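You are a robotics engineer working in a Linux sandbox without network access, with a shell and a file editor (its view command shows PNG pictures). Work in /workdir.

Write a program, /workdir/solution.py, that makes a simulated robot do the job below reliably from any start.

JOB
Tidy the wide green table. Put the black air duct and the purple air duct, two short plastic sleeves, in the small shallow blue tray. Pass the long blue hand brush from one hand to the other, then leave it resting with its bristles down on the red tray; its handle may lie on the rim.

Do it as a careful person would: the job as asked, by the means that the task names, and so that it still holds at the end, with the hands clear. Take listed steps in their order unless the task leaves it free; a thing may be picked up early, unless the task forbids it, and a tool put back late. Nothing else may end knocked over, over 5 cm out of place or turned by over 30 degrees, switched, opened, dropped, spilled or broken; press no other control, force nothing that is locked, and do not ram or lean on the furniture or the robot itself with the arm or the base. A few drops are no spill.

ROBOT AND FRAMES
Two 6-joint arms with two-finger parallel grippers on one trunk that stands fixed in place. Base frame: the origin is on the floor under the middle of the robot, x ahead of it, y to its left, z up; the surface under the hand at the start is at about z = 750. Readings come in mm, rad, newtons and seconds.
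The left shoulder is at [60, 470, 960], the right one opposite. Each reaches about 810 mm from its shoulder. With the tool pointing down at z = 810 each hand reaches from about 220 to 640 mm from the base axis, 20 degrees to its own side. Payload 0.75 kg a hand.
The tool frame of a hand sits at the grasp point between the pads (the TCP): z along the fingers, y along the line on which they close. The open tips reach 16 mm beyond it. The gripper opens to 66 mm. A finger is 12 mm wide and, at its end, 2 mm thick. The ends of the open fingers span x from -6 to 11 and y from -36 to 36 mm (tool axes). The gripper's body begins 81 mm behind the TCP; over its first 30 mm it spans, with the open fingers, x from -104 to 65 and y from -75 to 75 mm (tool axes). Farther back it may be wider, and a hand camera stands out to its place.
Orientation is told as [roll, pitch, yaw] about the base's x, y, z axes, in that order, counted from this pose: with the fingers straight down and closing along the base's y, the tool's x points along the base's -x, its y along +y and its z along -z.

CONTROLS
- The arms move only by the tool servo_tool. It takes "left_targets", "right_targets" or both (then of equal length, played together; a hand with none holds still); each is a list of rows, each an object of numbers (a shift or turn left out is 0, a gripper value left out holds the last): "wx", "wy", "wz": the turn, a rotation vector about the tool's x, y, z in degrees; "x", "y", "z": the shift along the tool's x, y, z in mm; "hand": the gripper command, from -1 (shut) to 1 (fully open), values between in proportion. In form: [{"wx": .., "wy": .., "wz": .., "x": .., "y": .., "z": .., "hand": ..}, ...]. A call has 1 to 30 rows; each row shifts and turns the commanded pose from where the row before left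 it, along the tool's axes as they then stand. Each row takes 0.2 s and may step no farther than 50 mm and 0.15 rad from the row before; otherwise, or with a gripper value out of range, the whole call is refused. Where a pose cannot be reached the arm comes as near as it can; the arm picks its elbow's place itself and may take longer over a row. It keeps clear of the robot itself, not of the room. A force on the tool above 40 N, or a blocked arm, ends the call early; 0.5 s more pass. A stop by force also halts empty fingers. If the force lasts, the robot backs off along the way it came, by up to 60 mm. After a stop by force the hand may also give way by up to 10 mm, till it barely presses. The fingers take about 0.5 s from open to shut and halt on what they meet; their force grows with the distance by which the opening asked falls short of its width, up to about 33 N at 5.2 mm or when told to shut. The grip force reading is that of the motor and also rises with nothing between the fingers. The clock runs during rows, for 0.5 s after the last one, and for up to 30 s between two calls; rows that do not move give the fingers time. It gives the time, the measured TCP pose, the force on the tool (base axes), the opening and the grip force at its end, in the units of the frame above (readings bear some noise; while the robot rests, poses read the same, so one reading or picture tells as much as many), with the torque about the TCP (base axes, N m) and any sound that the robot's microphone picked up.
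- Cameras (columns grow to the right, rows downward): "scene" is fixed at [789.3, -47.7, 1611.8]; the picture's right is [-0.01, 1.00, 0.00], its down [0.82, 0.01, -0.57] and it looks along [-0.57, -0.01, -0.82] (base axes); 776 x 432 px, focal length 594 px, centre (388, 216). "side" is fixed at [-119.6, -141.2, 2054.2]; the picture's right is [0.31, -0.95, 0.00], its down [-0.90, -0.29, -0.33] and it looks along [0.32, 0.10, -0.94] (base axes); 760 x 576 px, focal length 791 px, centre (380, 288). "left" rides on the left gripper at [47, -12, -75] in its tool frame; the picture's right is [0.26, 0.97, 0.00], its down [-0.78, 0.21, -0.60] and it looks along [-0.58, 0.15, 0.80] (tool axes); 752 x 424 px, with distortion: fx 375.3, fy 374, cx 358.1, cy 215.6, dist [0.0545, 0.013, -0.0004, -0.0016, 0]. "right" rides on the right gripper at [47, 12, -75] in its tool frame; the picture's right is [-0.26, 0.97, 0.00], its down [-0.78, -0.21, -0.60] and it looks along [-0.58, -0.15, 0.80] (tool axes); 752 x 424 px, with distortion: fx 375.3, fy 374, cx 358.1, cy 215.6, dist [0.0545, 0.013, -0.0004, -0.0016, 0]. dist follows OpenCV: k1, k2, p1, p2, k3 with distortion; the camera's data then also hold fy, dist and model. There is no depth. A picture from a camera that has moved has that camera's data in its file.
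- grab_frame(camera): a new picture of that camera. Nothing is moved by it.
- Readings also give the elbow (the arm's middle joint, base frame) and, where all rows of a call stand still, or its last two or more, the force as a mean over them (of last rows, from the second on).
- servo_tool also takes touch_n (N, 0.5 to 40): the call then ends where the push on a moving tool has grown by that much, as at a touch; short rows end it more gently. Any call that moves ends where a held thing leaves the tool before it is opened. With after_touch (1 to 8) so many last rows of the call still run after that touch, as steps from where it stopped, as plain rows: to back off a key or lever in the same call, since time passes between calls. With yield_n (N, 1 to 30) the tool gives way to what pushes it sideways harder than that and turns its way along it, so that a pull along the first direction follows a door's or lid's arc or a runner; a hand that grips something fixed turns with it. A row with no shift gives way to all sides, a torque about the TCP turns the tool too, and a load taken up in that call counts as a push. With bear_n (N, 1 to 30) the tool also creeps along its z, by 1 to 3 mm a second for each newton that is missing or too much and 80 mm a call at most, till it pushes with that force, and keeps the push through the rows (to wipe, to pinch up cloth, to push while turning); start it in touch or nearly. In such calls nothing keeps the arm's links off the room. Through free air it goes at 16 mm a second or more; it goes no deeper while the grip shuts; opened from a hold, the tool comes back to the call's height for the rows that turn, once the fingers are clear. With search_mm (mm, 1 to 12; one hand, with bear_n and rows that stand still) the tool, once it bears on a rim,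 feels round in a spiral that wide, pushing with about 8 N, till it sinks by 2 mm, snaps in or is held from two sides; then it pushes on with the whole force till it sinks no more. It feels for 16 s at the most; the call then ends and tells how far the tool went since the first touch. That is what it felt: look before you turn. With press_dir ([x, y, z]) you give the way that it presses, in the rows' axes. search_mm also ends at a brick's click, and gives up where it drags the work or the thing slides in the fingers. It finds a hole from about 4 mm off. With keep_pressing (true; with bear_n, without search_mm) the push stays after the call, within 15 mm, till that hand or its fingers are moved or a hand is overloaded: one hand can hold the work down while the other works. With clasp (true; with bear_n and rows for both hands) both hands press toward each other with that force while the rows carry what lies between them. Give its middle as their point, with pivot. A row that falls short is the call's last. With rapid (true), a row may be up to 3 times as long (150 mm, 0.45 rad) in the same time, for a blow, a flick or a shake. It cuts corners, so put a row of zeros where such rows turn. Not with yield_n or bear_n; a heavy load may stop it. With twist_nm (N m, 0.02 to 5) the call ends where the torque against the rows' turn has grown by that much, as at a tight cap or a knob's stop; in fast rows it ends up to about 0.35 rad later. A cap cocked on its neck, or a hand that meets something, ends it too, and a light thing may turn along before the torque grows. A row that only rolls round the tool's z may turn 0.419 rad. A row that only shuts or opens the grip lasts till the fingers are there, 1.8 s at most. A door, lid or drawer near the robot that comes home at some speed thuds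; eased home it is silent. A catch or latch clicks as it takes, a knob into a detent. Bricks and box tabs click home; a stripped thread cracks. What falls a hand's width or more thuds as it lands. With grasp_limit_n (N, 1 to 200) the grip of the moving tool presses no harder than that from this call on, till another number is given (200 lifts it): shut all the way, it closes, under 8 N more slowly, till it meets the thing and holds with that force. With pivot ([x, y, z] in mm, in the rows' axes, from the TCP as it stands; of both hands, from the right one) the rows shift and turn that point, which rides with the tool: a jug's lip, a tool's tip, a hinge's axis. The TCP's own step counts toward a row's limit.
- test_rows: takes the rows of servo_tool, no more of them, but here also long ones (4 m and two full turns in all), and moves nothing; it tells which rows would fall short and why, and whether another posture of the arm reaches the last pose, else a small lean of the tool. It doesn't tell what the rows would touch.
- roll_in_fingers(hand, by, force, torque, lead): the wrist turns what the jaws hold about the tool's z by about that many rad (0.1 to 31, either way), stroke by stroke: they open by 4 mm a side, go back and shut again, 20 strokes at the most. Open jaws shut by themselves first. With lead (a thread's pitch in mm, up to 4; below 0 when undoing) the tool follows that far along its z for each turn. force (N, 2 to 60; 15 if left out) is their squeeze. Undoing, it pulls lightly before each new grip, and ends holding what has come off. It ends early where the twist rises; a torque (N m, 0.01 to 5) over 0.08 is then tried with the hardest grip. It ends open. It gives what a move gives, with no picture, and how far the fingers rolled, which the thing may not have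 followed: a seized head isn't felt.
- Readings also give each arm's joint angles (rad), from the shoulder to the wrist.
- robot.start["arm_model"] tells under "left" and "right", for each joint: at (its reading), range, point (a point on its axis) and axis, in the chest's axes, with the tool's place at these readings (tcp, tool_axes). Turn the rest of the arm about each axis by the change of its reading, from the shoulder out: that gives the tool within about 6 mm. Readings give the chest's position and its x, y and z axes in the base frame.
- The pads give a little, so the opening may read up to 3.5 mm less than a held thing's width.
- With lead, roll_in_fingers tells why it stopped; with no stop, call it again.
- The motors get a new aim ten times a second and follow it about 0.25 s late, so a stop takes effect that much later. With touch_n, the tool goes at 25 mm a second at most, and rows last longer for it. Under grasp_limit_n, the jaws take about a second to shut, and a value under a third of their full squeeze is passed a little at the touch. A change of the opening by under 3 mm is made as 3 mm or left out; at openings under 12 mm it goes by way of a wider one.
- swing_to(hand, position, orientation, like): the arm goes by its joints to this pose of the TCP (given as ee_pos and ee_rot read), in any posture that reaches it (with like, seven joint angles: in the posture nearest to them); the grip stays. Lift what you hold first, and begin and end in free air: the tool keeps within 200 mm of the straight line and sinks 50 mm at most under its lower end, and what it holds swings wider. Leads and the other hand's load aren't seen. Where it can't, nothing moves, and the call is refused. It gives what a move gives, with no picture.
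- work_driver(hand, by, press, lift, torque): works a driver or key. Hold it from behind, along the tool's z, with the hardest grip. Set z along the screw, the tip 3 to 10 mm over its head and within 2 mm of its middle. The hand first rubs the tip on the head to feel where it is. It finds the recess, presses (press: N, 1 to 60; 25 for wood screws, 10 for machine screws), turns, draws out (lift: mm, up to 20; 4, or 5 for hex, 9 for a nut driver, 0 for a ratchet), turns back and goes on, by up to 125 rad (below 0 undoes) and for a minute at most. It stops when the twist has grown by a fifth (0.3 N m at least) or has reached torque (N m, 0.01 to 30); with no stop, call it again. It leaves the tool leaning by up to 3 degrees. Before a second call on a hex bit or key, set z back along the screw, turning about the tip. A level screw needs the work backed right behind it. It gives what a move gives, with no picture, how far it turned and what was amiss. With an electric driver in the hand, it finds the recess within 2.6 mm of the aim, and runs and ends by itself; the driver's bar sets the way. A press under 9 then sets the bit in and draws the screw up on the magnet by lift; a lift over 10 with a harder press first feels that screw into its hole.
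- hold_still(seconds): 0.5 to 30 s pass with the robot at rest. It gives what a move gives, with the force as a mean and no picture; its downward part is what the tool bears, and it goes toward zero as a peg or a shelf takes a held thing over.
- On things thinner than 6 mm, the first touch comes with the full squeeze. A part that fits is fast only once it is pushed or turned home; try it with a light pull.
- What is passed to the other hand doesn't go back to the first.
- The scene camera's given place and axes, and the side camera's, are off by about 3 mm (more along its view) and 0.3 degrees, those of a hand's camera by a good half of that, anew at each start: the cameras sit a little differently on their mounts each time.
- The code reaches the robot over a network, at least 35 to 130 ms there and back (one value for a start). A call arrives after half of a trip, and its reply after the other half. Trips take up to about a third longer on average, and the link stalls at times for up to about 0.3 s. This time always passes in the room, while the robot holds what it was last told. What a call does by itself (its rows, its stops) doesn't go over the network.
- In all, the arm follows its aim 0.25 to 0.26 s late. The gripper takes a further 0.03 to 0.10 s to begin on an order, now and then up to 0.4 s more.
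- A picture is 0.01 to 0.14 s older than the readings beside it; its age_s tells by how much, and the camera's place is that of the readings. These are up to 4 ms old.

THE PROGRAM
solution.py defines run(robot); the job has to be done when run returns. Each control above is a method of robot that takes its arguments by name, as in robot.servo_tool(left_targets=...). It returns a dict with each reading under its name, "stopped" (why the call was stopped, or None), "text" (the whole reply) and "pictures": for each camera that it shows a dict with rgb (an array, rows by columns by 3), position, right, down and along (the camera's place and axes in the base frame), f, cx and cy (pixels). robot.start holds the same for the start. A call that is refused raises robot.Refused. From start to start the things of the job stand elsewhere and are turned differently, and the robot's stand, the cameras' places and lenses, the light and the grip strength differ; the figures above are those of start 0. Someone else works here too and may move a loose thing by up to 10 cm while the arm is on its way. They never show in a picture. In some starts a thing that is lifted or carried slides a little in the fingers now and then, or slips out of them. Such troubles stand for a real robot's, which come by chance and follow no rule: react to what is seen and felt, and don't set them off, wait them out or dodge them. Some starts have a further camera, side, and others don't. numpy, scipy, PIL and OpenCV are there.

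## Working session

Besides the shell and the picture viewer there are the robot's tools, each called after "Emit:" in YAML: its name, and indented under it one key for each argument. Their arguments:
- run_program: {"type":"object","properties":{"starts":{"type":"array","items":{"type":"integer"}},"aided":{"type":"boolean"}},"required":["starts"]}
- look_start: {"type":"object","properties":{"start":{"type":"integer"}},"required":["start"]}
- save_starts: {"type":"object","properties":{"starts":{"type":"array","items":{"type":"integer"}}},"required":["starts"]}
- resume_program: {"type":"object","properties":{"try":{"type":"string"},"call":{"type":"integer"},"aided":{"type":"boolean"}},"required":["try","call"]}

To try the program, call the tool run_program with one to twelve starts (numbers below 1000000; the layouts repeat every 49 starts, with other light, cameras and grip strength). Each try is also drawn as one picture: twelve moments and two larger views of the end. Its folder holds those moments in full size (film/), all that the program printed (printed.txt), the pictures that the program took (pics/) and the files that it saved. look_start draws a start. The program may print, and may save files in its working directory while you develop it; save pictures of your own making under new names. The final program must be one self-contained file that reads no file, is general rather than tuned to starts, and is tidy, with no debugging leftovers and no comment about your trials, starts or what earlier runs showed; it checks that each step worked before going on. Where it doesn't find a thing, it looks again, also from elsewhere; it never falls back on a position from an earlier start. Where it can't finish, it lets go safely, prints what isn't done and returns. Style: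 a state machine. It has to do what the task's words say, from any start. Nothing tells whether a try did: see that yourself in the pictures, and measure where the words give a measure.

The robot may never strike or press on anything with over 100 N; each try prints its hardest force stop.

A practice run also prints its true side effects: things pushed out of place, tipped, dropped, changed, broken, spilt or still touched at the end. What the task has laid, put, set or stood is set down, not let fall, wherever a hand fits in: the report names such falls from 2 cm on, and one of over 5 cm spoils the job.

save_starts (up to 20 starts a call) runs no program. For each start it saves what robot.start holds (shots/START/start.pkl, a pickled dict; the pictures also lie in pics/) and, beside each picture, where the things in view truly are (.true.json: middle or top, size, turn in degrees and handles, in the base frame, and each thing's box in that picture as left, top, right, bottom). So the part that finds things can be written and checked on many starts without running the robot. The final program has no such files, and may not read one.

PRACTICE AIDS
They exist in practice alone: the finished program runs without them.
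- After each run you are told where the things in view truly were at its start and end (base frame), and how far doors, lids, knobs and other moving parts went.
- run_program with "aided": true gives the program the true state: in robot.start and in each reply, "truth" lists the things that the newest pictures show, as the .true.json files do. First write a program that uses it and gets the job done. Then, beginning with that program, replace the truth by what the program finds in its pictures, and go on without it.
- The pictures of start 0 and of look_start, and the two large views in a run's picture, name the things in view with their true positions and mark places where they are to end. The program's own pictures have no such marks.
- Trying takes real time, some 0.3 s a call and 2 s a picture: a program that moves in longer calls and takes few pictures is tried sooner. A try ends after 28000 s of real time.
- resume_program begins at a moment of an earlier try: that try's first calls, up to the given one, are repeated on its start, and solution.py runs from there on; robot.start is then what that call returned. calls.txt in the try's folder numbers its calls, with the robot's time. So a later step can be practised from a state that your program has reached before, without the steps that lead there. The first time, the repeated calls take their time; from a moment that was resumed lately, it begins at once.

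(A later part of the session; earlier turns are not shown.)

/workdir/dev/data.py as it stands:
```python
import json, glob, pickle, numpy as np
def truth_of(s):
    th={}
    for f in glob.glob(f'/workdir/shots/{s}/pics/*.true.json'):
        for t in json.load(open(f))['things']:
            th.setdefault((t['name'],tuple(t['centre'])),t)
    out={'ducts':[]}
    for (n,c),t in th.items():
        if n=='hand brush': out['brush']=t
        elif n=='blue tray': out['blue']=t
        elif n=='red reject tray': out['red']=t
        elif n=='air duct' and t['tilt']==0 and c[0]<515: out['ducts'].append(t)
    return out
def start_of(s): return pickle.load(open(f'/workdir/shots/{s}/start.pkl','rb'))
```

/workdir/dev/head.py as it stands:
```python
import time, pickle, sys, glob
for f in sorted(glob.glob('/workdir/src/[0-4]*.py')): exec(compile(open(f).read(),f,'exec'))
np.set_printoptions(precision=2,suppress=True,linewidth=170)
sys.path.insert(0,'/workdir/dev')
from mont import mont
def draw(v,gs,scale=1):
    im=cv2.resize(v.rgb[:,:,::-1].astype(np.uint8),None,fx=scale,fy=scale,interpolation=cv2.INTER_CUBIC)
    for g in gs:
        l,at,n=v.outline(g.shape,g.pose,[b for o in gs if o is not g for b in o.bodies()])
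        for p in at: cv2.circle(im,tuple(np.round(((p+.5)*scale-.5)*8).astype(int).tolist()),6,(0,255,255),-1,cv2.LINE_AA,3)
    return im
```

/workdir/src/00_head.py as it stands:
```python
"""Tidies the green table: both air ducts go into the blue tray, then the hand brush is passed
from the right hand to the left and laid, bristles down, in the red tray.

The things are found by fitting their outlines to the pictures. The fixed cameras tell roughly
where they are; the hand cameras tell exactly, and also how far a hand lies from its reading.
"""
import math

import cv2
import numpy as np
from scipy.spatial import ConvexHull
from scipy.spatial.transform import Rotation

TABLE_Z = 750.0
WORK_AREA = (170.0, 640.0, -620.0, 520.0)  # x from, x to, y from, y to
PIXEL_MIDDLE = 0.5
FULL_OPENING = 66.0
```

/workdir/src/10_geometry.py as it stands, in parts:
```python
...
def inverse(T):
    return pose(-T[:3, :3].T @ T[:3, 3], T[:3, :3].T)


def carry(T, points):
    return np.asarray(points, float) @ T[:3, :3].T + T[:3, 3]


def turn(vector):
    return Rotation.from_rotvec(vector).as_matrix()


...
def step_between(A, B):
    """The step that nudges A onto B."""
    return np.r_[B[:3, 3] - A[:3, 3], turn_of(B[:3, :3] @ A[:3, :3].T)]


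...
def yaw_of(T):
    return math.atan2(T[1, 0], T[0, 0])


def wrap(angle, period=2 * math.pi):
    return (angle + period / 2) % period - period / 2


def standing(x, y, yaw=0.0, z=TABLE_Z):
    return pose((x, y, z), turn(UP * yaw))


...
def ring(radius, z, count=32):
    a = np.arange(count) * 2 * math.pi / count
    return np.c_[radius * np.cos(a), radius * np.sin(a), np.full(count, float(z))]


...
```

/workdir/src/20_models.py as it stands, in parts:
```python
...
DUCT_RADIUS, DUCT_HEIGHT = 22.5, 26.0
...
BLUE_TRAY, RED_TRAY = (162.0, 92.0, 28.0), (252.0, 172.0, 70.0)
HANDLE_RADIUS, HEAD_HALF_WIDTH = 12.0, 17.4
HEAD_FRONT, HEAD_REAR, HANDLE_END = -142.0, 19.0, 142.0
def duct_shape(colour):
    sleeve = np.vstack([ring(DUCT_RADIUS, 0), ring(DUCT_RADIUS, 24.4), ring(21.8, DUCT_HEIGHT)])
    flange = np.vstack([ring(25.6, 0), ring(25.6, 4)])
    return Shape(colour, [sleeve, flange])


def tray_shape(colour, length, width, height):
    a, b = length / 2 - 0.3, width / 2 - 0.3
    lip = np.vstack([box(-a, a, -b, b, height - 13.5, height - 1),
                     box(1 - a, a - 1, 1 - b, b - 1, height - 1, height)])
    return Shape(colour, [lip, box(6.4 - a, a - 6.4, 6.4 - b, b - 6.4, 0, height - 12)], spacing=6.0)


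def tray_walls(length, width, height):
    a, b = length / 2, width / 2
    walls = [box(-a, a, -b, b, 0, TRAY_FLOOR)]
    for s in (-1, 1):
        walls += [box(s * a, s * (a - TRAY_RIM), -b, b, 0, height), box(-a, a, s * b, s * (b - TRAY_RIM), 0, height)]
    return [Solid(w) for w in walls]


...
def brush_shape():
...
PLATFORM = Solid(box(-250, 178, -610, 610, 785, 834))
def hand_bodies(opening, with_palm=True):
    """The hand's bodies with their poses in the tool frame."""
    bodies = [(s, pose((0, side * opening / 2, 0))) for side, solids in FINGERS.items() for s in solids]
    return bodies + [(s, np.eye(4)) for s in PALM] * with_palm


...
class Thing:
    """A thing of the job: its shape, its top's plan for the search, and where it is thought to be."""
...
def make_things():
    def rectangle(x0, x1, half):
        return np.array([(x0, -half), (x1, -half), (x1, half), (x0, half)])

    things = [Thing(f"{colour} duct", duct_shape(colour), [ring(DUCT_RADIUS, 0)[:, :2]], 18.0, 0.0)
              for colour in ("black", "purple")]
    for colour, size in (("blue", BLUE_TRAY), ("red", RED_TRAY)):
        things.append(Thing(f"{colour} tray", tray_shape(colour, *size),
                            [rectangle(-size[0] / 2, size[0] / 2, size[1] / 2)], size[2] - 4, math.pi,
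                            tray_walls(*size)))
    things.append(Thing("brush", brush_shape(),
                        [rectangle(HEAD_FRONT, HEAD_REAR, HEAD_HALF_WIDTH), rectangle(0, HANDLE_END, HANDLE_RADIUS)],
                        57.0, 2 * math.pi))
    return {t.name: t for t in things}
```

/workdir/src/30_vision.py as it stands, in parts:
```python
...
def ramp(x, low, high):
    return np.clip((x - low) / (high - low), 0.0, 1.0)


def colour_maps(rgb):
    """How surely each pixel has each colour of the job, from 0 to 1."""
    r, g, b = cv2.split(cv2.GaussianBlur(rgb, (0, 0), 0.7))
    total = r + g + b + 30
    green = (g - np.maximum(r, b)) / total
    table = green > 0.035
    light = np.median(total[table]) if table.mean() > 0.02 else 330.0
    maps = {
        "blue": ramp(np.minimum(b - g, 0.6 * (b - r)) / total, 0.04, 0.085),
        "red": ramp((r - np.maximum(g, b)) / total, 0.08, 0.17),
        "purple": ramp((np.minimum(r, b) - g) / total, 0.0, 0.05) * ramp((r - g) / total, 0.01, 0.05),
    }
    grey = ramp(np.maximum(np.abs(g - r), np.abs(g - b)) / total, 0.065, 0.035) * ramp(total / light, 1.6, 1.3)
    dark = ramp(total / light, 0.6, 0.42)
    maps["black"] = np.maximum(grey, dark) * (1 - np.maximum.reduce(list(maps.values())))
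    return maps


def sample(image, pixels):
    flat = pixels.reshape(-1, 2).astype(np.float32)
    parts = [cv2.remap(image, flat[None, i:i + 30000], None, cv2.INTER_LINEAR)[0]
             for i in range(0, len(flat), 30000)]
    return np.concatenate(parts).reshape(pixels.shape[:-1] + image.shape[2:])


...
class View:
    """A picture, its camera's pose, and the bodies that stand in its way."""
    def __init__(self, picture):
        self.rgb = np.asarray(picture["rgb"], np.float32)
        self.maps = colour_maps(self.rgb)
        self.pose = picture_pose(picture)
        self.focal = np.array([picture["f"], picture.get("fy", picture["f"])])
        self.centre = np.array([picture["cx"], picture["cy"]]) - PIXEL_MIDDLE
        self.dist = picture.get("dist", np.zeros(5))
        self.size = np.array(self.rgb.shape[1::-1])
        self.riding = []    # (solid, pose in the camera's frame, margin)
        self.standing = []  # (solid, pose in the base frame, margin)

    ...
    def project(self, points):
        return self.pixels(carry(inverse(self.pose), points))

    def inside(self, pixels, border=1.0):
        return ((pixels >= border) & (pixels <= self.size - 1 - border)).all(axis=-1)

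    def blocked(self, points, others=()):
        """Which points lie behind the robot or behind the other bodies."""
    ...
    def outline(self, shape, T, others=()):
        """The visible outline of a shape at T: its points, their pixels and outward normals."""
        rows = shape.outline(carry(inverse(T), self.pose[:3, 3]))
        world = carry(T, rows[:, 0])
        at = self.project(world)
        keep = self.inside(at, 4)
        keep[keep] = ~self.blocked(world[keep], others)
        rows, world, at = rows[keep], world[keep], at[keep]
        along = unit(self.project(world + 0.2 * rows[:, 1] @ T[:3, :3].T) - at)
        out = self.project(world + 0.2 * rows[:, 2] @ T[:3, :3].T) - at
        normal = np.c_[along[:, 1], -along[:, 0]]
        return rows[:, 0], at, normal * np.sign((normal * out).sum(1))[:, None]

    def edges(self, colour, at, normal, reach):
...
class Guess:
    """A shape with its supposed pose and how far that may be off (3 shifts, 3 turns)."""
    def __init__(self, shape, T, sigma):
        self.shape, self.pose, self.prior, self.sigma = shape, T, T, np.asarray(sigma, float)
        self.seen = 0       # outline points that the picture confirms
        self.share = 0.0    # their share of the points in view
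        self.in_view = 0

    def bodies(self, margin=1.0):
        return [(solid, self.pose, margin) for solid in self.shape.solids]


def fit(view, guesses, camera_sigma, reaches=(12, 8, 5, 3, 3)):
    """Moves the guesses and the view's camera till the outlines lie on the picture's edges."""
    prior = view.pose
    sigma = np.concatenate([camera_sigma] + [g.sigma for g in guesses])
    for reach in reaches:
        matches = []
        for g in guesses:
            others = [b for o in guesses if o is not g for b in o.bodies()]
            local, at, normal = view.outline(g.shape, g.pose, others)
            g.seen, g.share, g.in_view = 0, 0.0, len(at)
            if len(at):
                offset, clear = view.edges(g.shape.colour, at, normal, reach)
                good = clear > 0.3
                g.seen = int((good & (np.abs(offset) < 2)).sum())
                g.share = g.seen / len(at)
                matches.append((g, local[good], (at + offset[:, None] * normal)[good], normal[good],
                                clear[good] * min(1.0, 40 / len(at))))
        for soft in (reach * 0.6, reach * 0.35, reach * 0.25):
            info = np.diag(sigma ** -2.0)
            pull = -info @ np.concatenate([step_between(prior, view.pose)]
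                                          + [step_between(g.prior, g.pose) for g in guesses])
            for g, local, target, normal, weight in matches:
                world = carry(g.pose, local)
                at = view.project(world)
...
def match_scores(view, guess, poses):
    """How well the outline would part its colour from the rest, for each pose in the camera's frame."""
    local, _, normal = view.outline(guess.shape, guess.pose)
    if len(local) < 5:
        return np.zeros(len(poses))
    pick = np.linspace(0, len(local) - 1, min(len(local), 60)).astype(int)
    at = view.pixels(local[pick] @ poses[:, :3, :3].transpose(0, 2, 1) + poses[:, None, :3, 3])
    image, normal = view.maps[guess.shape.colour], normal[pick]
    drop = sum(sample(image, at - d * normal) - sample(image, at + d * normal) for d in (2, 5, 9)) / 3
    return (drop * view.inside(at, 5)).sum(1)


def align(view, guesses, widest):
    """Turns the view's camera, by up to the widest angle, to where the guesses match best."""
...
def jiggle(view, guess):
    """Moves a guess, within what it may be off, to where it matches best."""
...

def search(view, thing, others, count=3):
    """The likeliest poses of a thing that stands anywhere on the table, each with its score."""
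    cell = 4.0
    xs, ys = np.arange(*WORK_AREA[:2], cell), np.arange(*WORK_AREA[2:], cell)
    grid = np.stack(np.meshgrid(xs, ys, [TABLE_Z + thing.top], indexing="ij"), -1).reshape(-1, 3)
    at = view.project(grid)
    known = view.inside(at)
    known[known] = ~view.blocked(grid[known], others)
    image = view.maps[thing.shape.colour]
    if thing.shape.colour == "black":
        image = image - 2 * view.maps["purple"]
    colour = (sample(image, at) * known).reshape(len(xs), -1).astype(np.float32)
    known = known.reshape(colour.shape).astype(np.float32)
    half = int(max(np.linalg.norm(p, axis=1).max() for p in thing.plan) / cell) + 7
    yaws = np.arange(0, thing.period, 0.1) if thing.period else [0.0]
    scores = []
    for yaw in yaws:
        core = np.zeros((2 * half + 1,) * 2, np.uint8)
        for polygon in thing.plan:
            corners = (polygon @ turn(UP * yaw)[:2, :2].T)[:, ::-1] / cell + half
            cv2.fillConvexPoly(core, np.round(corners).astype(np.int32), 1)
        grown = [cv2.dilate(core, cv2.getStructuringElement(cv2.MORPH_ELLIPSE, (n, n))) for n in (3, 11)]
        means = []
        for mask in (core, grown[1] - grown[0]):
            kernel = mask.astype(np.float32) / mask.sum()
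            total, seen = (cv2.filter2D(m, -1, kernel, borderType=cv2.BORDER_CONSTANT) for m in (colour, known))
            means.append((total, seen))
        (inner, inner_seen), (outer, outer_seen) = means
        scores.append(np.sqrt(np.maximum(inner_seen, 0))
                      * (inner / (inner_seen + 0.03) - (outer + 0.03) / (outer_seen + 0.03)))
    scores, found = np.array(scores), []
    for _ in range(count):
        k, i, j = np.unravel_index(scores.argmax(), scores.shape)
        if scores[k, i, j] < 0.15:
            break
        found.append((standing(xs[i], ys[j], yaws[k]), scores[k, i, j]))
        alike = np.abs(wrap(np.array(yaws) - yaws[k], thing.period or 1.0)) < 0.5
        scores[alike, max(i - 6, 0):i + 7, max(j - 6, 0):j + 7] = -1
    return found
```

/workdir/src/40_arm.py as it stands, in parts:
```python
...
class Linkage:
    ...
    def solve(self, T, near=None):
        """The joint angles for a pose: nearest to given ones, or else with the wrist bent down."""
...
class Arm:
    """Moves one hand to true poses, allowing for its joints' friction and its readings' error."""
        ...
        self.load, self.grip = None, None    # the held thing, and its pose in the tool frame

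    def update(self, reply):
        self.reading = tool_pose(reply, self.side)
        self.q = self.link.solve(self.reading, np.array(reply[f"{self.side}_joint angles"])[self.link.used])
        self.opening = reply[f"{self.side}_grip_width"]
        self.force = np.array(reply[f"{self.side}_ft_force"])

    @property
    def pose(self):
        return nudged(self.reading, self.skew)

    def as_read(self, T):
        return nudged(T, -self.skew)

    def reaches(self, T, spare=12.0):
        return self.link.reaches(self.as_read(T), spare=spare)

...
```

```bash
cd /workdir; python3 - <<'EOF'
p='src/30_vision.py'; s=open(p).read()
s=s[:s.index("def search")]+'''def search(view, thing, others, count=3):
    """The likeliest poses of a thing that stands anywhere on the table, each with its score."""
    cell = 5.0 if thing.period else 4.0
    xs, ys = np.arange(*WORK_AREA[:2], cell), np.arange(*WORK_AREA[2:], cell)
    grid = np.stack(np.meshgrid(xs, ys, [TABLE_Z + thing.top], indexing="ij"), -1).reshape(-1, 3)
    at = view.project(grid)
    known = view.inside(at)
    known[known] = ~view.blocked(grid[known], others)
    wanted = unwanted = view.maps[thing.shape.colour]
    if thing.shape.colour == "black":  # other things have dark holes, too
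        wanted = wanted - 2 * view.maps["purple"] - view.maps["white"]
        unwanted = unwanted + view.maps["white"]
    layers = np.array([sample(wanted, at) * known, sample(unwanted, at) * known, known], np.float32)
    half = int(max(np.linalg.norm(p, axis=1).max() for p in thing.plan) / cell) + 7
    size = [fft.next_fast_len(n + 2 * half, real=True) for n in (len(xs), len(ys))]
    layers = fft.rfft2(layers.reshape(3, len(xs), -1), size)
    yaws = np.arange(0, thing.period, math.pi / 26) if thing.period else np.zeros(1)
    scores = []
    for yaw in yaws:
        core = np.zeros((2 * half + 1,) * 2, np.uint8)
        for polygon in thing.plan:
            corners = half - (polygon @ turn(UP * yaw)[:2, :2].T)[:, ::-1] / cell
            cv2.fillConvexPoly(core, np.round(corners).astype(np.int32), 1)
        near, far = (cv2.dilate(core, cv2.getStructuringElement(cv2.MORPH_ELLIPSE, (n, n))) for n in (3, 11))
        core, halo = (fft.rfft2(m.astype(np.float32) / np.float32(m.sum()), size) for m in (core, far - near))
        sums = fft.irfft2(np.array([layers[0] * core, layers[2] * core, layers[1] * halo, layers[2] * halo]), size)
        inner, inner_seen, outer, outer_seen = sums[:, half:half + len(xs), half:half + len(ys)]
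        contrast = inner / (inner_seen + 0.03) - (outer + 0.03) / (outer_seen + 0.03)
        scores.append(np.sqrt(np.maximum(inner_seen, 0)) * contrast)
    scores, found = np.array(scores), []
    for _ in range(count):
        k, i, j = np.unravel_index(scores.argmax(), scores.shape)
        if scores[k, i, j] < 0.2:
            break
        found.append((standing(xs[i], ys[j], yaws[k]), scores[k, i, j]))
        alike = np.abs(wrap(yaws - yaws[k], thing.period or 1.0)) < 0.5
        scores[alike, max(i - 7, 0):i + 8, max(j - 7, 0):j + 8] = -1
    return found
'''
s=s.replace("""    maps["black"] = np.maximum(grey, dark) * (1 - np.maximum.reduce(list(maps.values())))
""","""    plain = 1 - np.maximum.reduce(list(maps.values()))
    maps["black"] = np.maximum(grey, dark) * plain
    maps["white"] = ramp(green, 0.035, 0.015) * ramp(total / light, 1.25, 1.55) * plain
""")
open(p,'w').write(s)
p='src/00_head.py'; s=open(p).read()
s=s.replace("from scipy.spatial import ConvexHull","from scipy import fft\nfrom scipy.spatial import ConvexHull")
open(p,'w').write(s)
EOF
cat > src/45_world.py <<'EOF'
# ------------------------------------------------------------------ what is known of the table

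RIGID = np.full(6, 1e-4)


def on_table(thing, shift, angle):
    """How far a thing that stands on the table may be off."""
    return np.array([shift, shift, 0.3, 1e-3, 1e-3, angle if thing.period else 1e-4])


def distance(A, B):
    return np.linalg.norm(A[:2, 3] - B[:2, 3])


class World:
    """The things' poses and the arms, kept up to date from the pictures and the readings."""

    def __init__(self, robot):
        self.robot = robot
        self.things = make_things()
        self.arms = {side: Arm(robot, side, self.note) for side in ("left", "right")}
        self.fixed = [c for c in ("scene", "side") if c in robot.start["pictures"]]
        self.camera_poses = {}

    def note(self, reply):
        for arm in self.arms.values():
            arm.update(reply)

    def holder(self, thing):
        return next((arm for arm in self.arms.values() if arm.load is thing), None)

    def resting(self):
        return [t for t in self.things.values() if t.pose is not None and not self.holder(t)]

    def in_the_way(self, thing):
        """The bodies of the other things that may hide this one."""
        return [(s, t.pose, 1.0) for t in self.resting() if t is not thing for s in t.obstacle]

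    def view(self, camera):
        picture = self.robot.grab_frame(camera=camera)["pictures"][camera]
        view = View(picture)
        view.standing = [(PLATFORM, np.eye(4), 0.0)]
        for arm in self.arms.values():
            load = arm.load.shape.solids if arm.load else []
            if arm.side == camera:
                arm.see_at(view.pose @ inverse(arm.camera))
                view.pose = arm.pose @ arm.camera
                back = inverse(arm.camera)
                view.fingers = [(s, back @ T, 1.5) for s, T in hand_bodies(arm.opening, with_palm=False)]
                view.riding = view.fingers + [(s, back @ arm.grip, 2.0) for s in load]
            else:
                view.standing += arm.bodies(4.0) + [(s, arm.pose @ arm.grip, 4.0) for s in load]
        view.pose = self.camera_poses.get(camera, view.pose)
        return view

    def refine(self, view, thing, T, reaches):
        """Fits one thing to a picture, from the pose T on."""
        guess = Guess(thing.shape, T, on_table(thing, 12.0, 0.12))
        guess.hiders = self.in_the_way(thing)
        jiggle(view, guess)
        fit(view, [guess], RIGID, reaches)
        return guess

    def seek(self, view, thing):
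        """Seeks a thing all over a picture: its pose and how surely it is there, or None."""
        best = None
        for T, score in search(view, thing, self.in_the_way(thing)):
            guess = self.refine(view, thing, T, (10, 6, 4, 3))
            merit = score * guess.share
            if guess.confirmed() and merit > 0.3 and (best is None or merit > best[1]):
                best = guess.pose, merit
        return best

    def survey(self, things=None):
        """Checks the things' places with the fixed cameras, and seeks those that are not there."""
        views = {camera: self.view(camera) for camera in self.fixed}
        for thing in things or list(self.things.values()):
            if self.holder(thing):
                continue
            if thing.pose is not None:
                checks = [self.refine(view, thing, thing.pose, (5, 3, 3)) for view in views.values()]
                there = [g for g in checks if g.confirmed()]
                if there:
                    best = max(there, key=lambda g: g.seen)
                    if distance(best.pose, thing.pose) > 10:
                        thing.pose = best.pose
                    continue
                if all(g.in_view < 0.4 * g.whole for g in checks):
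                    continue
            found = [s for s in (self.seek(view, thing) for view in views.values()) if s]
            thing.pose = max(found, key=lambda s: s[1])[0] if found else None
        for camera, view in views.items():
            guesses = [Guess(t.shape, t.pose, on_table(t, 1.5, 0.01)) for t in self.resting()]
            align(view, guesses, 0.015)
            fit(view, guesses, [4, 4, 4, 0.005, 0.005, 0.005], (6, 4, 3))
            if sum(g.confirmed() for g in guesses) >= 2:
                self.camera_poses[camera] = view.pose

    def look(self, arm, target=None):
        """Takes a picture with a hand's camera, to learn the hand's true pose and the things' poses.

        Returns the view, and whether the target was seen.
        """
        view = self.view(arm.side)
        expected = view.pose
        widest, sigma = (0.05, [4] * 3 + [0.02] * 3) if arm.skew_known else (0.17, [9] * 3 + [0.05] * 3)
        guesses = {t: Guess(t.shape, t.pose, on_table(t, 3.0, 0.02)) for t in self.resting()}
        align(view, list(guesses.values()), widest)
        fit(view, list(guesses.values()), sigma, (16, 12, 8, 5, 3))
        seen = {t: g for t, g in guesses.items() if g.confirmed()}
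        if not seen:
            view.pose = expected
        if target is not None and target not in seen:
            found = self.seek(view, target)
            if found:
                seen[target] = Guess(target.shape, found[0], on_table(target, 6.0, 0.05))
        if seen:
            fit(view, list(seen.values()), sigma, (4, 3, 3), expected)
            arm.skew = step_between(arm.reading, view.pose @ inverse(arm.camera))
            arm.skew_known = True
            for thing, guess in seen.items():
                thing.pose = guess.pose
        self.debug(view, list(seen.values()), arm)  # DEV
        return view, target in seen

    def track_load(self, arm, view, sigma):
        """Finds how the held thing sits in the hand, from that hand's picture."""
        riding, view.riding = view.riding, view.fingers
        hand = view.pose @ inverse(arm.camera)
        guess = Guess(arm.load.shape, hand @ arm.grip, sigma)
        jiggle(view, guess)
        fit(view, [guess], RIGID, (16, 10, 6, 4, 3))
        self.debug(view, [guess], arm, "load")  # DEV
        view.riding = riding
        if guess.confirmed():
            arm.grip = inverse(hand) @ guess.pose
        return guess.confirmed()
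EOF
python3 - <<'EOF'
p='/workdir/src/30_vision.py'; s=open(p).read()
s=s.replace("""        self.riding = []    # (solid, pose in the camera's frame, margin)
""","""        self.fingers = []   # (solid, pose in the camera's frame, margin)
        self.riding = []    # the same, with what the fingers hold
""")
a=s.index("        self.seen = 0 "); b=s.index("    def bodies")
s=s[:a]+'''        self.hiders = []    # further bodies that may stand in front of it
        self.whole = 0      # the points of its outline,
        self.in_view = 0    # those of them that could show,
        self.seen = 0       # and those that the picture confirms

    @property
    def share(self):
        return self.seen / max(self.in_view, 1)

    def confirmed(self):
        return self.share > 0.52 and self.seen >= max(12, 0.12 * self.whole)

'''+s[b:]
s=s.replace("""def fit(view, guesses, camera_sigma, reaches=(12, 8, 5, 3, 3)):""","""def fit(view, guesses, camera_sigma, reaches, camera_prior=None):""")
s=s.replace("""    prior = view.pose
""","""    prior = view.pose if camera_prior is None else camera_prior
""")
s=s.replace("""            others = [b for o in guesses if o is not g for b in o.bodies()]
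            local, at, normal = view.outline(g.shape, g.pose, others)
            g.seen, g.share, g.in_view = 0, 0.0, len(at)
""","""            others = g.hiders + [b for o in guesses if o is not g for b in o.bodies()]
            local, at, normal, g.whole = view.outline(g.shape, g.pose, others)
            g.seen, g.in_view = 0, len(at)
""")
s=s.replace("""                g.seen = int((good & (np.abs(offset) < 2)).sum())
                g.share = g.seen / len(at)
""","""                close = 1.5 + 0.5 * view.focal[0] / np.linalg.norm(carry(g.pose, local) - view.pose[:3, 3], axis=1)
                g.seen = int((good & (np.abs(offset) < close)).sum())
""")
s=s.replace('''its points, their pixels and outward normals."""''','''its points, their pixels, their outward normals,
        and how many points the whole outline has."""''')
s=s.replace("(normal * out).sum(1))[:, None]\n","(normal * out).sum(1))[:, None], len(keep)\n")
s=s.replace("local, _, normal = view.outline(guess.shape, guess.pose)","local, _, normal, _ = view.outline(guess.shape, guess.pose, guess.hiders)")
open(p,'w').write(s)
p='/workdir/src/40_arm.py'; s=open(p).read()
s=s.replace('''    @property
    def pose(self):''','''    def see_at(self, reading):
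        self.reading, self.q = reading, self.link.solve(reading, self.q)

    @property
    def pose(self):''')
open(p,'w').write(s)
p='/workdir/src/20_models.py'; s=open(p).read()
a=s.index("    things = [Thing(f"); b=s.index("    return {t.name")
s=s[:a]+'''    things = [Thing(f"{colour} tray", tray_shape(colour, *size), [rectangle(-size[0] / 2, size[0] / 2, size[1] / 2)],
                    size[2] - 4, math.pi, tray_walls(*size))
              for colour, size in (("red", RED_TRAY), ("blue", BLUE_TRAY))]
    things.append(Thing("brush", brush_shape(),
                        [rectangle(HEAD_FRONT, HEAD_REAR, HEAD_HALF_WIDTH), rectangle(0, HANDLE_END, HANDLE_RADIUS)],
                        57.0, 2 * math.pi))
    things += [Thing(f"{colour} duct", duct_shape(colour), [ring(DUCT_RADIUS, 0)[:, :2]], 18.0, 0.0)
               for colour in ("purple", "black")]
'''+s[b:]
open(p,'w').write(s)
EOF
sed -i 's/l,at,n=v.outline/l,at,n,_=v.outline/' dev/head.py
cat > dev/t_survey.py <<'EOF'
exec(open('/workdir/dev/head.py').read())
from data import *
World.debug=lambda *a:None
class R:
    def grab_frame(self,camera): return self.start
for s in range(int(sys.argv[1]),int(sys.argv[2])):
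    t=truth_of(s); line=f'{s}'; show=False
    for cams in (['scene'],['scene','side']):
        r=R(); r.start=start_of(s); w=World(r); w.fixed=cams; t0=time.time(); w.survey(); line+=' |'
        for n,th in w.things.items():
            tr=t['ducts'] if 'duct' in n else [t[n.split()[0]]]
            if th.pose is None: line+=' NONE'; show=True; continue
            e=min(np.linalg.norm(th.pose[:2,3]-x['centre'][:2]) for x in tr)
            a=np.degrees(wrap(yaw_of(th.pose)-np.radians(tr[0]['yaw'])-np.pi,th.period)) if th.period else 0
            line+=f' {e:.0f}/{a:.0f}'; show|=e>12 or abs(a)>3
        line+=f' {time.time()-t0:.1f}s'
    if show: print(line,flush=True)
EOF
export OMP_NUM_THREADS=1 OPENBLAS_NUM_THREADS=1; (python3 dev/t_survey.py 0 25 > dev/a.txt &  python3 dev/t_survey.py 25 49 > dev/b.txt; wait); cat dev/a.txt dev/b.txt
```

```text
27 | 11/0 11/0 12/0 10/0 8/0 1.7s | 11/0 11/0 12/0 10/0 8/0 3.5s
37 | 9/-1 13/0 10/-0 18/0 15/0 1.9s | 3/0 3/0 10/-0 2/0 15/0 3.7s
40 | 5/-0 8/-1 6/-0 6/0 82/0 1.7s | 1/0 8/-1 1/0 1/0 3/0 3.5s
41 | 10/0 9/0 8/-1 15/0 14/0 1.7s | 1/-0 9/0 1/1 15/0 14/0 3.4s
47 | 12/-0 20/0 16/1 6/0 10/0 1.8s | 6/0 8/0 5/0 6/0 10/0 3.4s
```

```bash
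cd /workdir; ls -la . src dev runs; cat src/00_head.py src/10_geometry.py src/20_models.py
```

```text
.:
total 36
drwxr-xr-x  8 agent agent 4096 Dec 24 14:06 .
drwxr-xr-x 22 root  root  4096 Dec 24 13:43 ..
drwxr-xr-x  2 agent agent 4096 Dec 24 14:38 dev
drwxr-xr-x  2 agent agent 4096 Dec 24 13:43 pics
drwxr-xr-x  4 agent agent 4096 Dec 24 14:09 runs
drwxr-xr-x 51 agent agent 4096 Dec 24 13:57 shots
-rw-r--r--  1 agent agent 2711 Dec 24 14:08 solution.py
drwxr-xr-x  2 agent agent 4096 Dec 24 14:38 src
drwxr-xr-x  3 agent agent 4096 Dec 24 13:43 start0

dev:
total 9408
drwxr-xr-x 2 agent agent    4096 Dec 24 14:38 .
drwxr-xr-x 8 agent agent    4096 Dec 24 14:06 ..
-rw-r--r-- 1 agent agent    1652 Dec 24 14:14 P.pkl
-rw-r--r-- 1 agent agent       0 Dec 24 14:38 a.txt
-rw-r--r-- 1 agent agent     320 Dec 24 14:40 b.txt
-rw-r--r-- 1 agent agent     863 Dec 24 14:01 base.py
-rw-r--r-- 1 agent agent 1640534 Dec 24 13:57 c1.png
-rw-r--r-- 1 agent agent    3173 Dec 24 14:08 cal1.pkl
-rw-r--r-- 1 agent agent    1380 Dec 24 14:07 cal1.py
-rw-r--r-- 1 agent agent    3840 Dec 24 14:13 cal2.py
-rw-r--r-- 1 agent agent    1088 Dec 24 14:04 colstat.py
-rw-r--r-- 1 agent agent 1239118 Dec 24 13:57 crop.png
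-rw-r--r-- 1 agent agent     710 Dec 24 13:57 crops.py
-rw-r--r-- 1 agent agent     599 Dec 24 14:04 data.py
-rw-r--r-- 1 agent agent     769 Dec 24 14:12 dyn1.py
-rw-r--r-- 1 agent agent    1803 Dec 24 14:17 dyn2.py
-rw-r--r-- 1 agent agent     530 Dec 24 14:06 finger.py
-rw-r--r-- 1 agent agent    1649 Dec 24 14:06 finger2.py
-rw-r--r-- 1 agent agent    1723 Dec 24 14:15 gaps.py
-rw-r--r-- 1 agent agent     619 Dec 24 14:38 head.py
-rw-r--r-- 1 agent agent 2759676 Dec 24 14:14 m1.png
-rw-r--r-- 1 agent agent 3814641 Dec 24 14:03 m2.png
-rw-r--r-- 1 agent agent     893 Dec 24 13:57 mont.py
-rw-r--r-- 1 agent agent   36120 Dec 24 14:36 search_0.pkl
-rw-r--r-- 1 agent agent   35110 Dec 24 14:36 search_25.pkl
-rw-r--r-- 1 agent agent    2239 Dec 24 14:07 shapes0.py
-rw-r--r-- 1 agent agent     387 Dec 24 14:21 t.py
-rw-r--r-- 1 agent agent    1183 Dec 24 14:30 t_search.py
-rw-r--r-- 1 agent agent     721 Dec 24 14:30 t_search_rep.py
-rw-r--r-- 1 agent agent     882 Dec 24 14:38 t_survey.py
-rw-r--r-- 1 agent agent     678 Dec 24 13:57 table.py

runs:
total 16
drwxr-xr-x 4 agent agent 4096 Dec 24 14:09 .
drwxr-xr-x 8 agent agent 4096 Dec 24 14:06 ..
drwxr-xr-x 4 agent agent 4096 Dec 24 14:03 004_start0
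drwxr-xr-x 4 agent agent 4096 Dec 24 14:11 005_start0

src:
total 64
drwxr-xr-x 2 agent agent  4096 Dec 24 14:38 .
drwxr-xr-x 8 agent agent  4096 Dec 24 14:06 ..
-rw-r--r-- 1 agent agent   638 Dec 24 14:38 00_head.py
-rw-r--r-- 1 agent agent  6109 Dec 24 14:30 10_geometry.py
-rw-r--r-- 1 agent agent  4292 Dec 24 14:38 20_models.py
-rw-r--r-- 1 agent agent 13130 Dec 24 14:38 30_vision.py
-rw-r--r-- 1 agent agent  9604 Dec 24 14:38 40_arm.py
-rw-r--r-- 1 agent agent  6215 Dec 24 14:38 45_world.py
"""Tidies the green table: both air ducts go into the blue tray, then the hand brush is passed
from the right hand to the left and laid, bristles down, in the red tray.

The things are found by fitting their outlines to the pictures. The fixed cameras tell roughly
where they are; the hand cameras tell exactly, and also how far a hand lies from its reading.
"""
import math

import cv2
import numpy as np
from scipy import fft
from scipy.spatial import ConvexHull
from scipy.spatial.transform import Rotation

TABLE_Z = 750.0
WORK_AREA = (170.0, 640.0, -620.0, 520.0)  # x from, x to, y from, y to
PIXEL_MIDDLE = 0.5
FULL_OPENING = 66.0
# ------------------------------------------------------------------ geometry
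# A pose is a 4 x 4 matrix; lengths are in mm and angles in rad.

UP = np.array([0.0, 0.0, 1.0])
TOOL_DOWN = np.diag([-1.0, 1.0, -1.0])


def pose(place=(0, 0, 0), axes=None):
    T = np.eye(4)
    T[:3, 3] = place
    if axes is not None:
        T[:3, :3] = axes
    return T


def inverse(T):
    return pose(-T[:3, :3].T @ T[:3, 3], T[:3, :3].T)


def carry(T, points):
    return np.asarray(points, float) @ T[:3, :3].T + T[:3, 3]


def turn(vector):
    return Rotation.from_rotvec(vector).as_matrix()


def turn_of(axes):
    return Rotation.from_matrix(axes[:3, :3]).as_rotvec()


def shifted(T, by):
    return pose(T[:3, 3] + np.asarray(by, float), T[:3, :3])


def nudged(T, step):
    """T, shifted by step[:3] and turned about its own origin by step[3:] (base axes)."""
    return pose(T[:3, 3] + step[:3], turn(step[3:]) @ T[:3, :3])


def step_between(A, B):
    """The step that nudges A onto B."""
    return np.r_[B[:3, 3] - A[:3, 3], turn_of(B[:3, :3] @ A[:3, :3].T)]


def unit(v):
    v = np.asarray(v, float)
    return v / (np.linalg.norm(v, axis=-1, keepdims=True) + 1e-12)


def heading(yaw):
    return np.array([math.cos(yaw), math.sin(yaw), 0.0])


def yaw_of(T):
    return math.atan2(T[1, 0], T[0, 0])


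def wrap(angle, period=2 * math.pi):
    return (angle + period / 2) % period - period / 2


def standing(x, y, yaw=0.0, z=TABLE_Z):
    return pose((x, y, z), turn(UP * yaw))


def tool_axes(yaw, lean=0.0):
    """Fingers down, closing square to the heading yaw, their tips leaning toward that heading."""
    return turn(UP * yaw) @ turn((0, -lean, 0)) @ TOOL_DOWN


def box(x0, x1, y0, y1, z0, z1):
    return np.array([(x, y, z) for x in (x0, x1) for y in (y0, y1) for z in (z0, z1)], float)


def ring(radius, z, count=32):
    a = np.arange(count) * 2 * math.pi / count
    return np.c_[radius * np.cos(a), radius * np.sin(a), np.full(count, float(z))]


class Solid:
    """A convex body."""

    def __init__(self, corners):
        self.hull = ConvexHull(corners)
        self.corners = self.hull.points[self.hull.vertices]
        self.planes = np.unique(self.hull.equations.round(5), axis=0)
        self.middle = (self.corners.min(axis=0) + self.corners.max(axis=0)) / 2
        self.radius = np.linalg.norm(self.corners - self.middle, axis=1).max()

    def depth(self, points):
        """How far the points lie outside (at least); below zero they are inside."""
        out = np.linalg.norm(points - self.middle, axis=1) - self.radius
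        near = out < 40
        out[near] = np.maximum(out[near], (points[near] @ self.planes[:, :3].T + self.planes[:, 3]).max(axis=1))
        return out

    def entry(self, eye, points, grow=0.0):
        """Where the rays from the eye (0) through the points (1) enter; inf where they miss."""
        rays, offset = points - eye, self.middle - eye
        near = offset @ offset - (rays @ offset) ** 2 / (rays ** 2).sum(1) < (self.radius + 2 * grow) ** 2
        found = np.full(len(points), np.inf)
        if near.any():
            rate = rays[near] @ self.planes[:, :3].T
            rate = np.where(np.abs(rate) < 1e-9, 1e-9, rate)
            at = (grow - self.planes[:, :3] @ eye - self.planes[:, 3]) / rate
            enter = np.where(rate < 0, at, 0.0).max(axis=1)
            leave = np.where(rate > 0, at, np.inf).min(axis=1)
            found[near] = np.where(enter < leave, enter, np.inf)
        return found

    def surface(self, spacing):
        """Points all over the body's faces."""
        points = []
        for a, b, c in self.hull.points[self.hull.simplices]:
            n = math.ceil(max(np.linalg.norm([b - a, c - a, c - b], axis=1)) / spacing)
            points += [a + (i * (b - a) + j * (c - a)) / n for i in range(n + 1) for j in range(n + 1 - i)]
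        points = np.vstack([self.corners, points])
        return points[np.unique(np.round(points / spacing), axis=0, return_index=True)[1]]

    def edge_samples(self, spacing):
        """Rows of: a point on an edge, the edge's direction, the normals of its two faces."""
        rows = []
        hull = self.hull
        for face, others in enumerate(hull.neighbors):
            for k, other in enumerate(others):
                n1, n2 = hull.equations[face, :3], hull.equations[other, :3]
                if other < face or n1 @ n2 > 0.99999:
                    continue
                a, b = hull.points[np.delete(hull.simplices[face], k)]
                count = max(1, round(np.linalg.norm(b - a) / spacing))
                for t in (np.arange(count) + 0.5) / count:
                    rows.append((a + t * (b - a), unit(b - a), n1, n2))
        return np.array(rows)


class Shape:
    """A thing as a union of convex bodies; the coloured ones give its outline in a picture."""

    def __init__(self, colour, coloured, plain=(), spacing=4.0):
        self.colour = colour
        self.coloured = [Solid(c) for c in coloured]
        self.solids = self.coloured + [Solid(c) for c in plain]
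        self.edges = [s.edge_samples(spacing) for s in self.coloured]
        self.corners = np.vstack([s.corners for s in self.solids])

    def outline(self, eye):
        """Points of the outline seen from the eye, with its direction and outward normal there."""
        found = []
        for solid, edges in zip(self.coloured, self.edges):
            ray = edges[:, 0] - eye
            edges = edges[(ray * edges[:, 2]).sum(1) * (ray * edges[:, 3]).sum(1) < 0]
            point, along = edges[:, 0], edges[:, 1]
            normal = unit(np.cross(along, point - eye))
            normal *= np.sign((normal * (edges[:, 2] + edges[:, 3])).sum(1))[:, None]
            keep = np.abs((unit(point - eye) * along).sum(1)) < 0.97
            for other in self.solids:
                if other is not solid:
                    behind = np.inf if other in self.coloured else 0.97
                    keep &= ~(other.entry(eye, point + normal) < behind)
            found.append(np.stack([point, along, normal], 1)[keep])
        return np.vstack(found)
# ------------------------------------------------------------------ the things and the robot
# A thing's frame lies under its middle, on what it stands on, with x along its length.

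DUCT_RADIUS, DUCT_HEIGHT = 22.5, 26.0
TRAY_FLOOR, TRAY_RIM = 5.0, 10.0   # the floor's height, the rim's width
BLUE_TRAY, RED_TRAY = (162.0, 92.0, 28.0), (252.0, 172.0, 70.0)
HANDLE_RADIUS, HEAD_HALF_WIDTH = 12.0, 17.4
HEAD_FRONT, HEAD_REAR, HANDLE_END = -142.0, 19.0, 142.0


def duct_shape(colour):
    sleeve = np.vstack([ring(DUCT_RADIUS, 0), ring(DUCT_RADIUS, 24.4), ring(21.8, DUCT_HEIGHT)])
    flange = np.vstack([ring(25.6, 0), ring(25.6, 4)])
    return Shape(colour, [sleeve, flange])


def tray_shape(colour, length, width, height):
    a, b = length / 2 - 0.3, width / 2 - 0.3
    lip = np.vstack([box(-a, a, -b, b, height - 13.5, height - 1),
                     box(1 - a, a - 1, 1 - b, b - 1, height - 1, height)])
    return Shape(colour, [lip, box(6.4 - a, a - 6.4, 6.4 - b, b - 6.4, 0, height - 12)], spacing=6.0)


def tray_walls(length, width, height):
    a, b = length / 2, width / 2
    walls = [box(-a, a, -b, b, 0, TRAY_FLOOR)]
    for s in (-1, 1):
        walls += [box(s * a, s * (a - TRAY_RIM), -b, b, 0, height), box(-a, a, s * b, s * (b - TRAY_RIM), 0, height)]
    return [Solid(w) for w in walls]


def handle_axis(x):
    """The point of the handle's axis at x, in the brush's frame."""
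    return np.array([x, 0.0, 57.5 + 0.069 * x])


def brush_shape():
    head = [(x, s * (half - inset), z)
            for z, inset in ((44.4, 2.7), (47.1, 0), (56.6, 0), (59.3, 2.7))
            for x, half in ((HEAD_FRONT + inset, 12.6), (-106, HEAD_HALF_WIDTH), (HEAD_REAR - inset, HEAD_HALF_WIDTH))
            for s in (-1, 1)]
    sections = [(-3, 11.7, 11.0), (18, 11.7, 12.6), (60, 12.1, 12.6), (108, 11.3, 12.4),
                (130, 10.7, 9.0), (138, 8.0, 6.7), (HANDLE_END, 3.2, 2.7)]
    handle = np.vstack([handle_axis(x) + ring(1, 0, 16)[:, [2, 0, 1]] * (0, wide, high)
                        for x, wide, high in sections])
    return Shape("blue", [np.array(head), handle], plain=[box(-138, 14, -16, 16, 0, 44.4)])


def finger_solid(side):
    """A finger in the tool frame, as it stands with the gripper shut."""
    tip, root = box(0, 10.5, 0, side * 2, 15, 15), box(-25, 24, 0, side * 28, -52, -52)
    return Solid(np.vstack([tip, root]))


FINGERS = {side: (finger_solid(side), Solid(box(-26, 30, 0, side * 42, -81, -48))) for side in (-1, 1)}
PALM = [Solid(box(-36, 36, -62, 62, -120, -81)), Solid(box(-104, -30, -27, 27, -135, -81)),
        Solid(box(30, 65, -24, 24, -111, -66)), Solid(box(-36, 36, -38, 38, -225, -120))]
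PLATFORM = Solid(box(-250, 178, -610, 610, 785, 834))


def hand_bodies(opening, with_palm=True):
    """The hand's bodies with their poses in the tool frame."""
    bodies = [(s, pose((0, side * opening / 2, 0))) for side, solids in FINGERS.items() for s in solids]
    return bodies + [(s, np.eye(4)) for s in PALM] * with_palm


def link_solid(a, b, radius):
    return Solid(np.vstack([p + box(-1, 1, -1, 1, -1, 1) * radius for p in (a, b)]))


class Thing:
    """A thing of the job: its shape, its top's plan for the search, and where it is thought to be."""

    def __init__(self, name, shape, plan, top, period, walls=None):
        self.name, self.shape, self.top, self.period = name, shape, top, period
        self.plan = plan                      # convex polygons
        self.obstacle = walls or shape.solids
        self.pose = None


def make_things():
    def rectangle(x0, x1, half):
        return np.array([(x0, -half), (x1, -half), (x1, half), (x0, half)])

    things = [Thing(f"{colour} tray", tray_shape(colour, *size), [rectangle(-size[0] / 2, size[0] / 2, size[1] / 2)],
                    size[2] - 4, math.pi, tray_walls(*size))
              for colour, size in (("red", RED_TRAY), ("blue", BLUE_TRAY))]
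    things.append(Thing("brush", brush_shape(),
                        [rectangle(HEAD_FRONT, HEAD_REAR, HEAD_HALF_WIDTH), rectangle(0, HANDLE_END, HANDLE_RADIUS)],
                        57.0, 2 * math.pi))
    things += [Thing(f"{colour} duct", duct_shape(colour), [ring(DUCT_RADIUS, 0)[:, :2]], 18.0, 0.0)
               for colour in ("purple", "black")]
    return {t.name: t for t in things}
```

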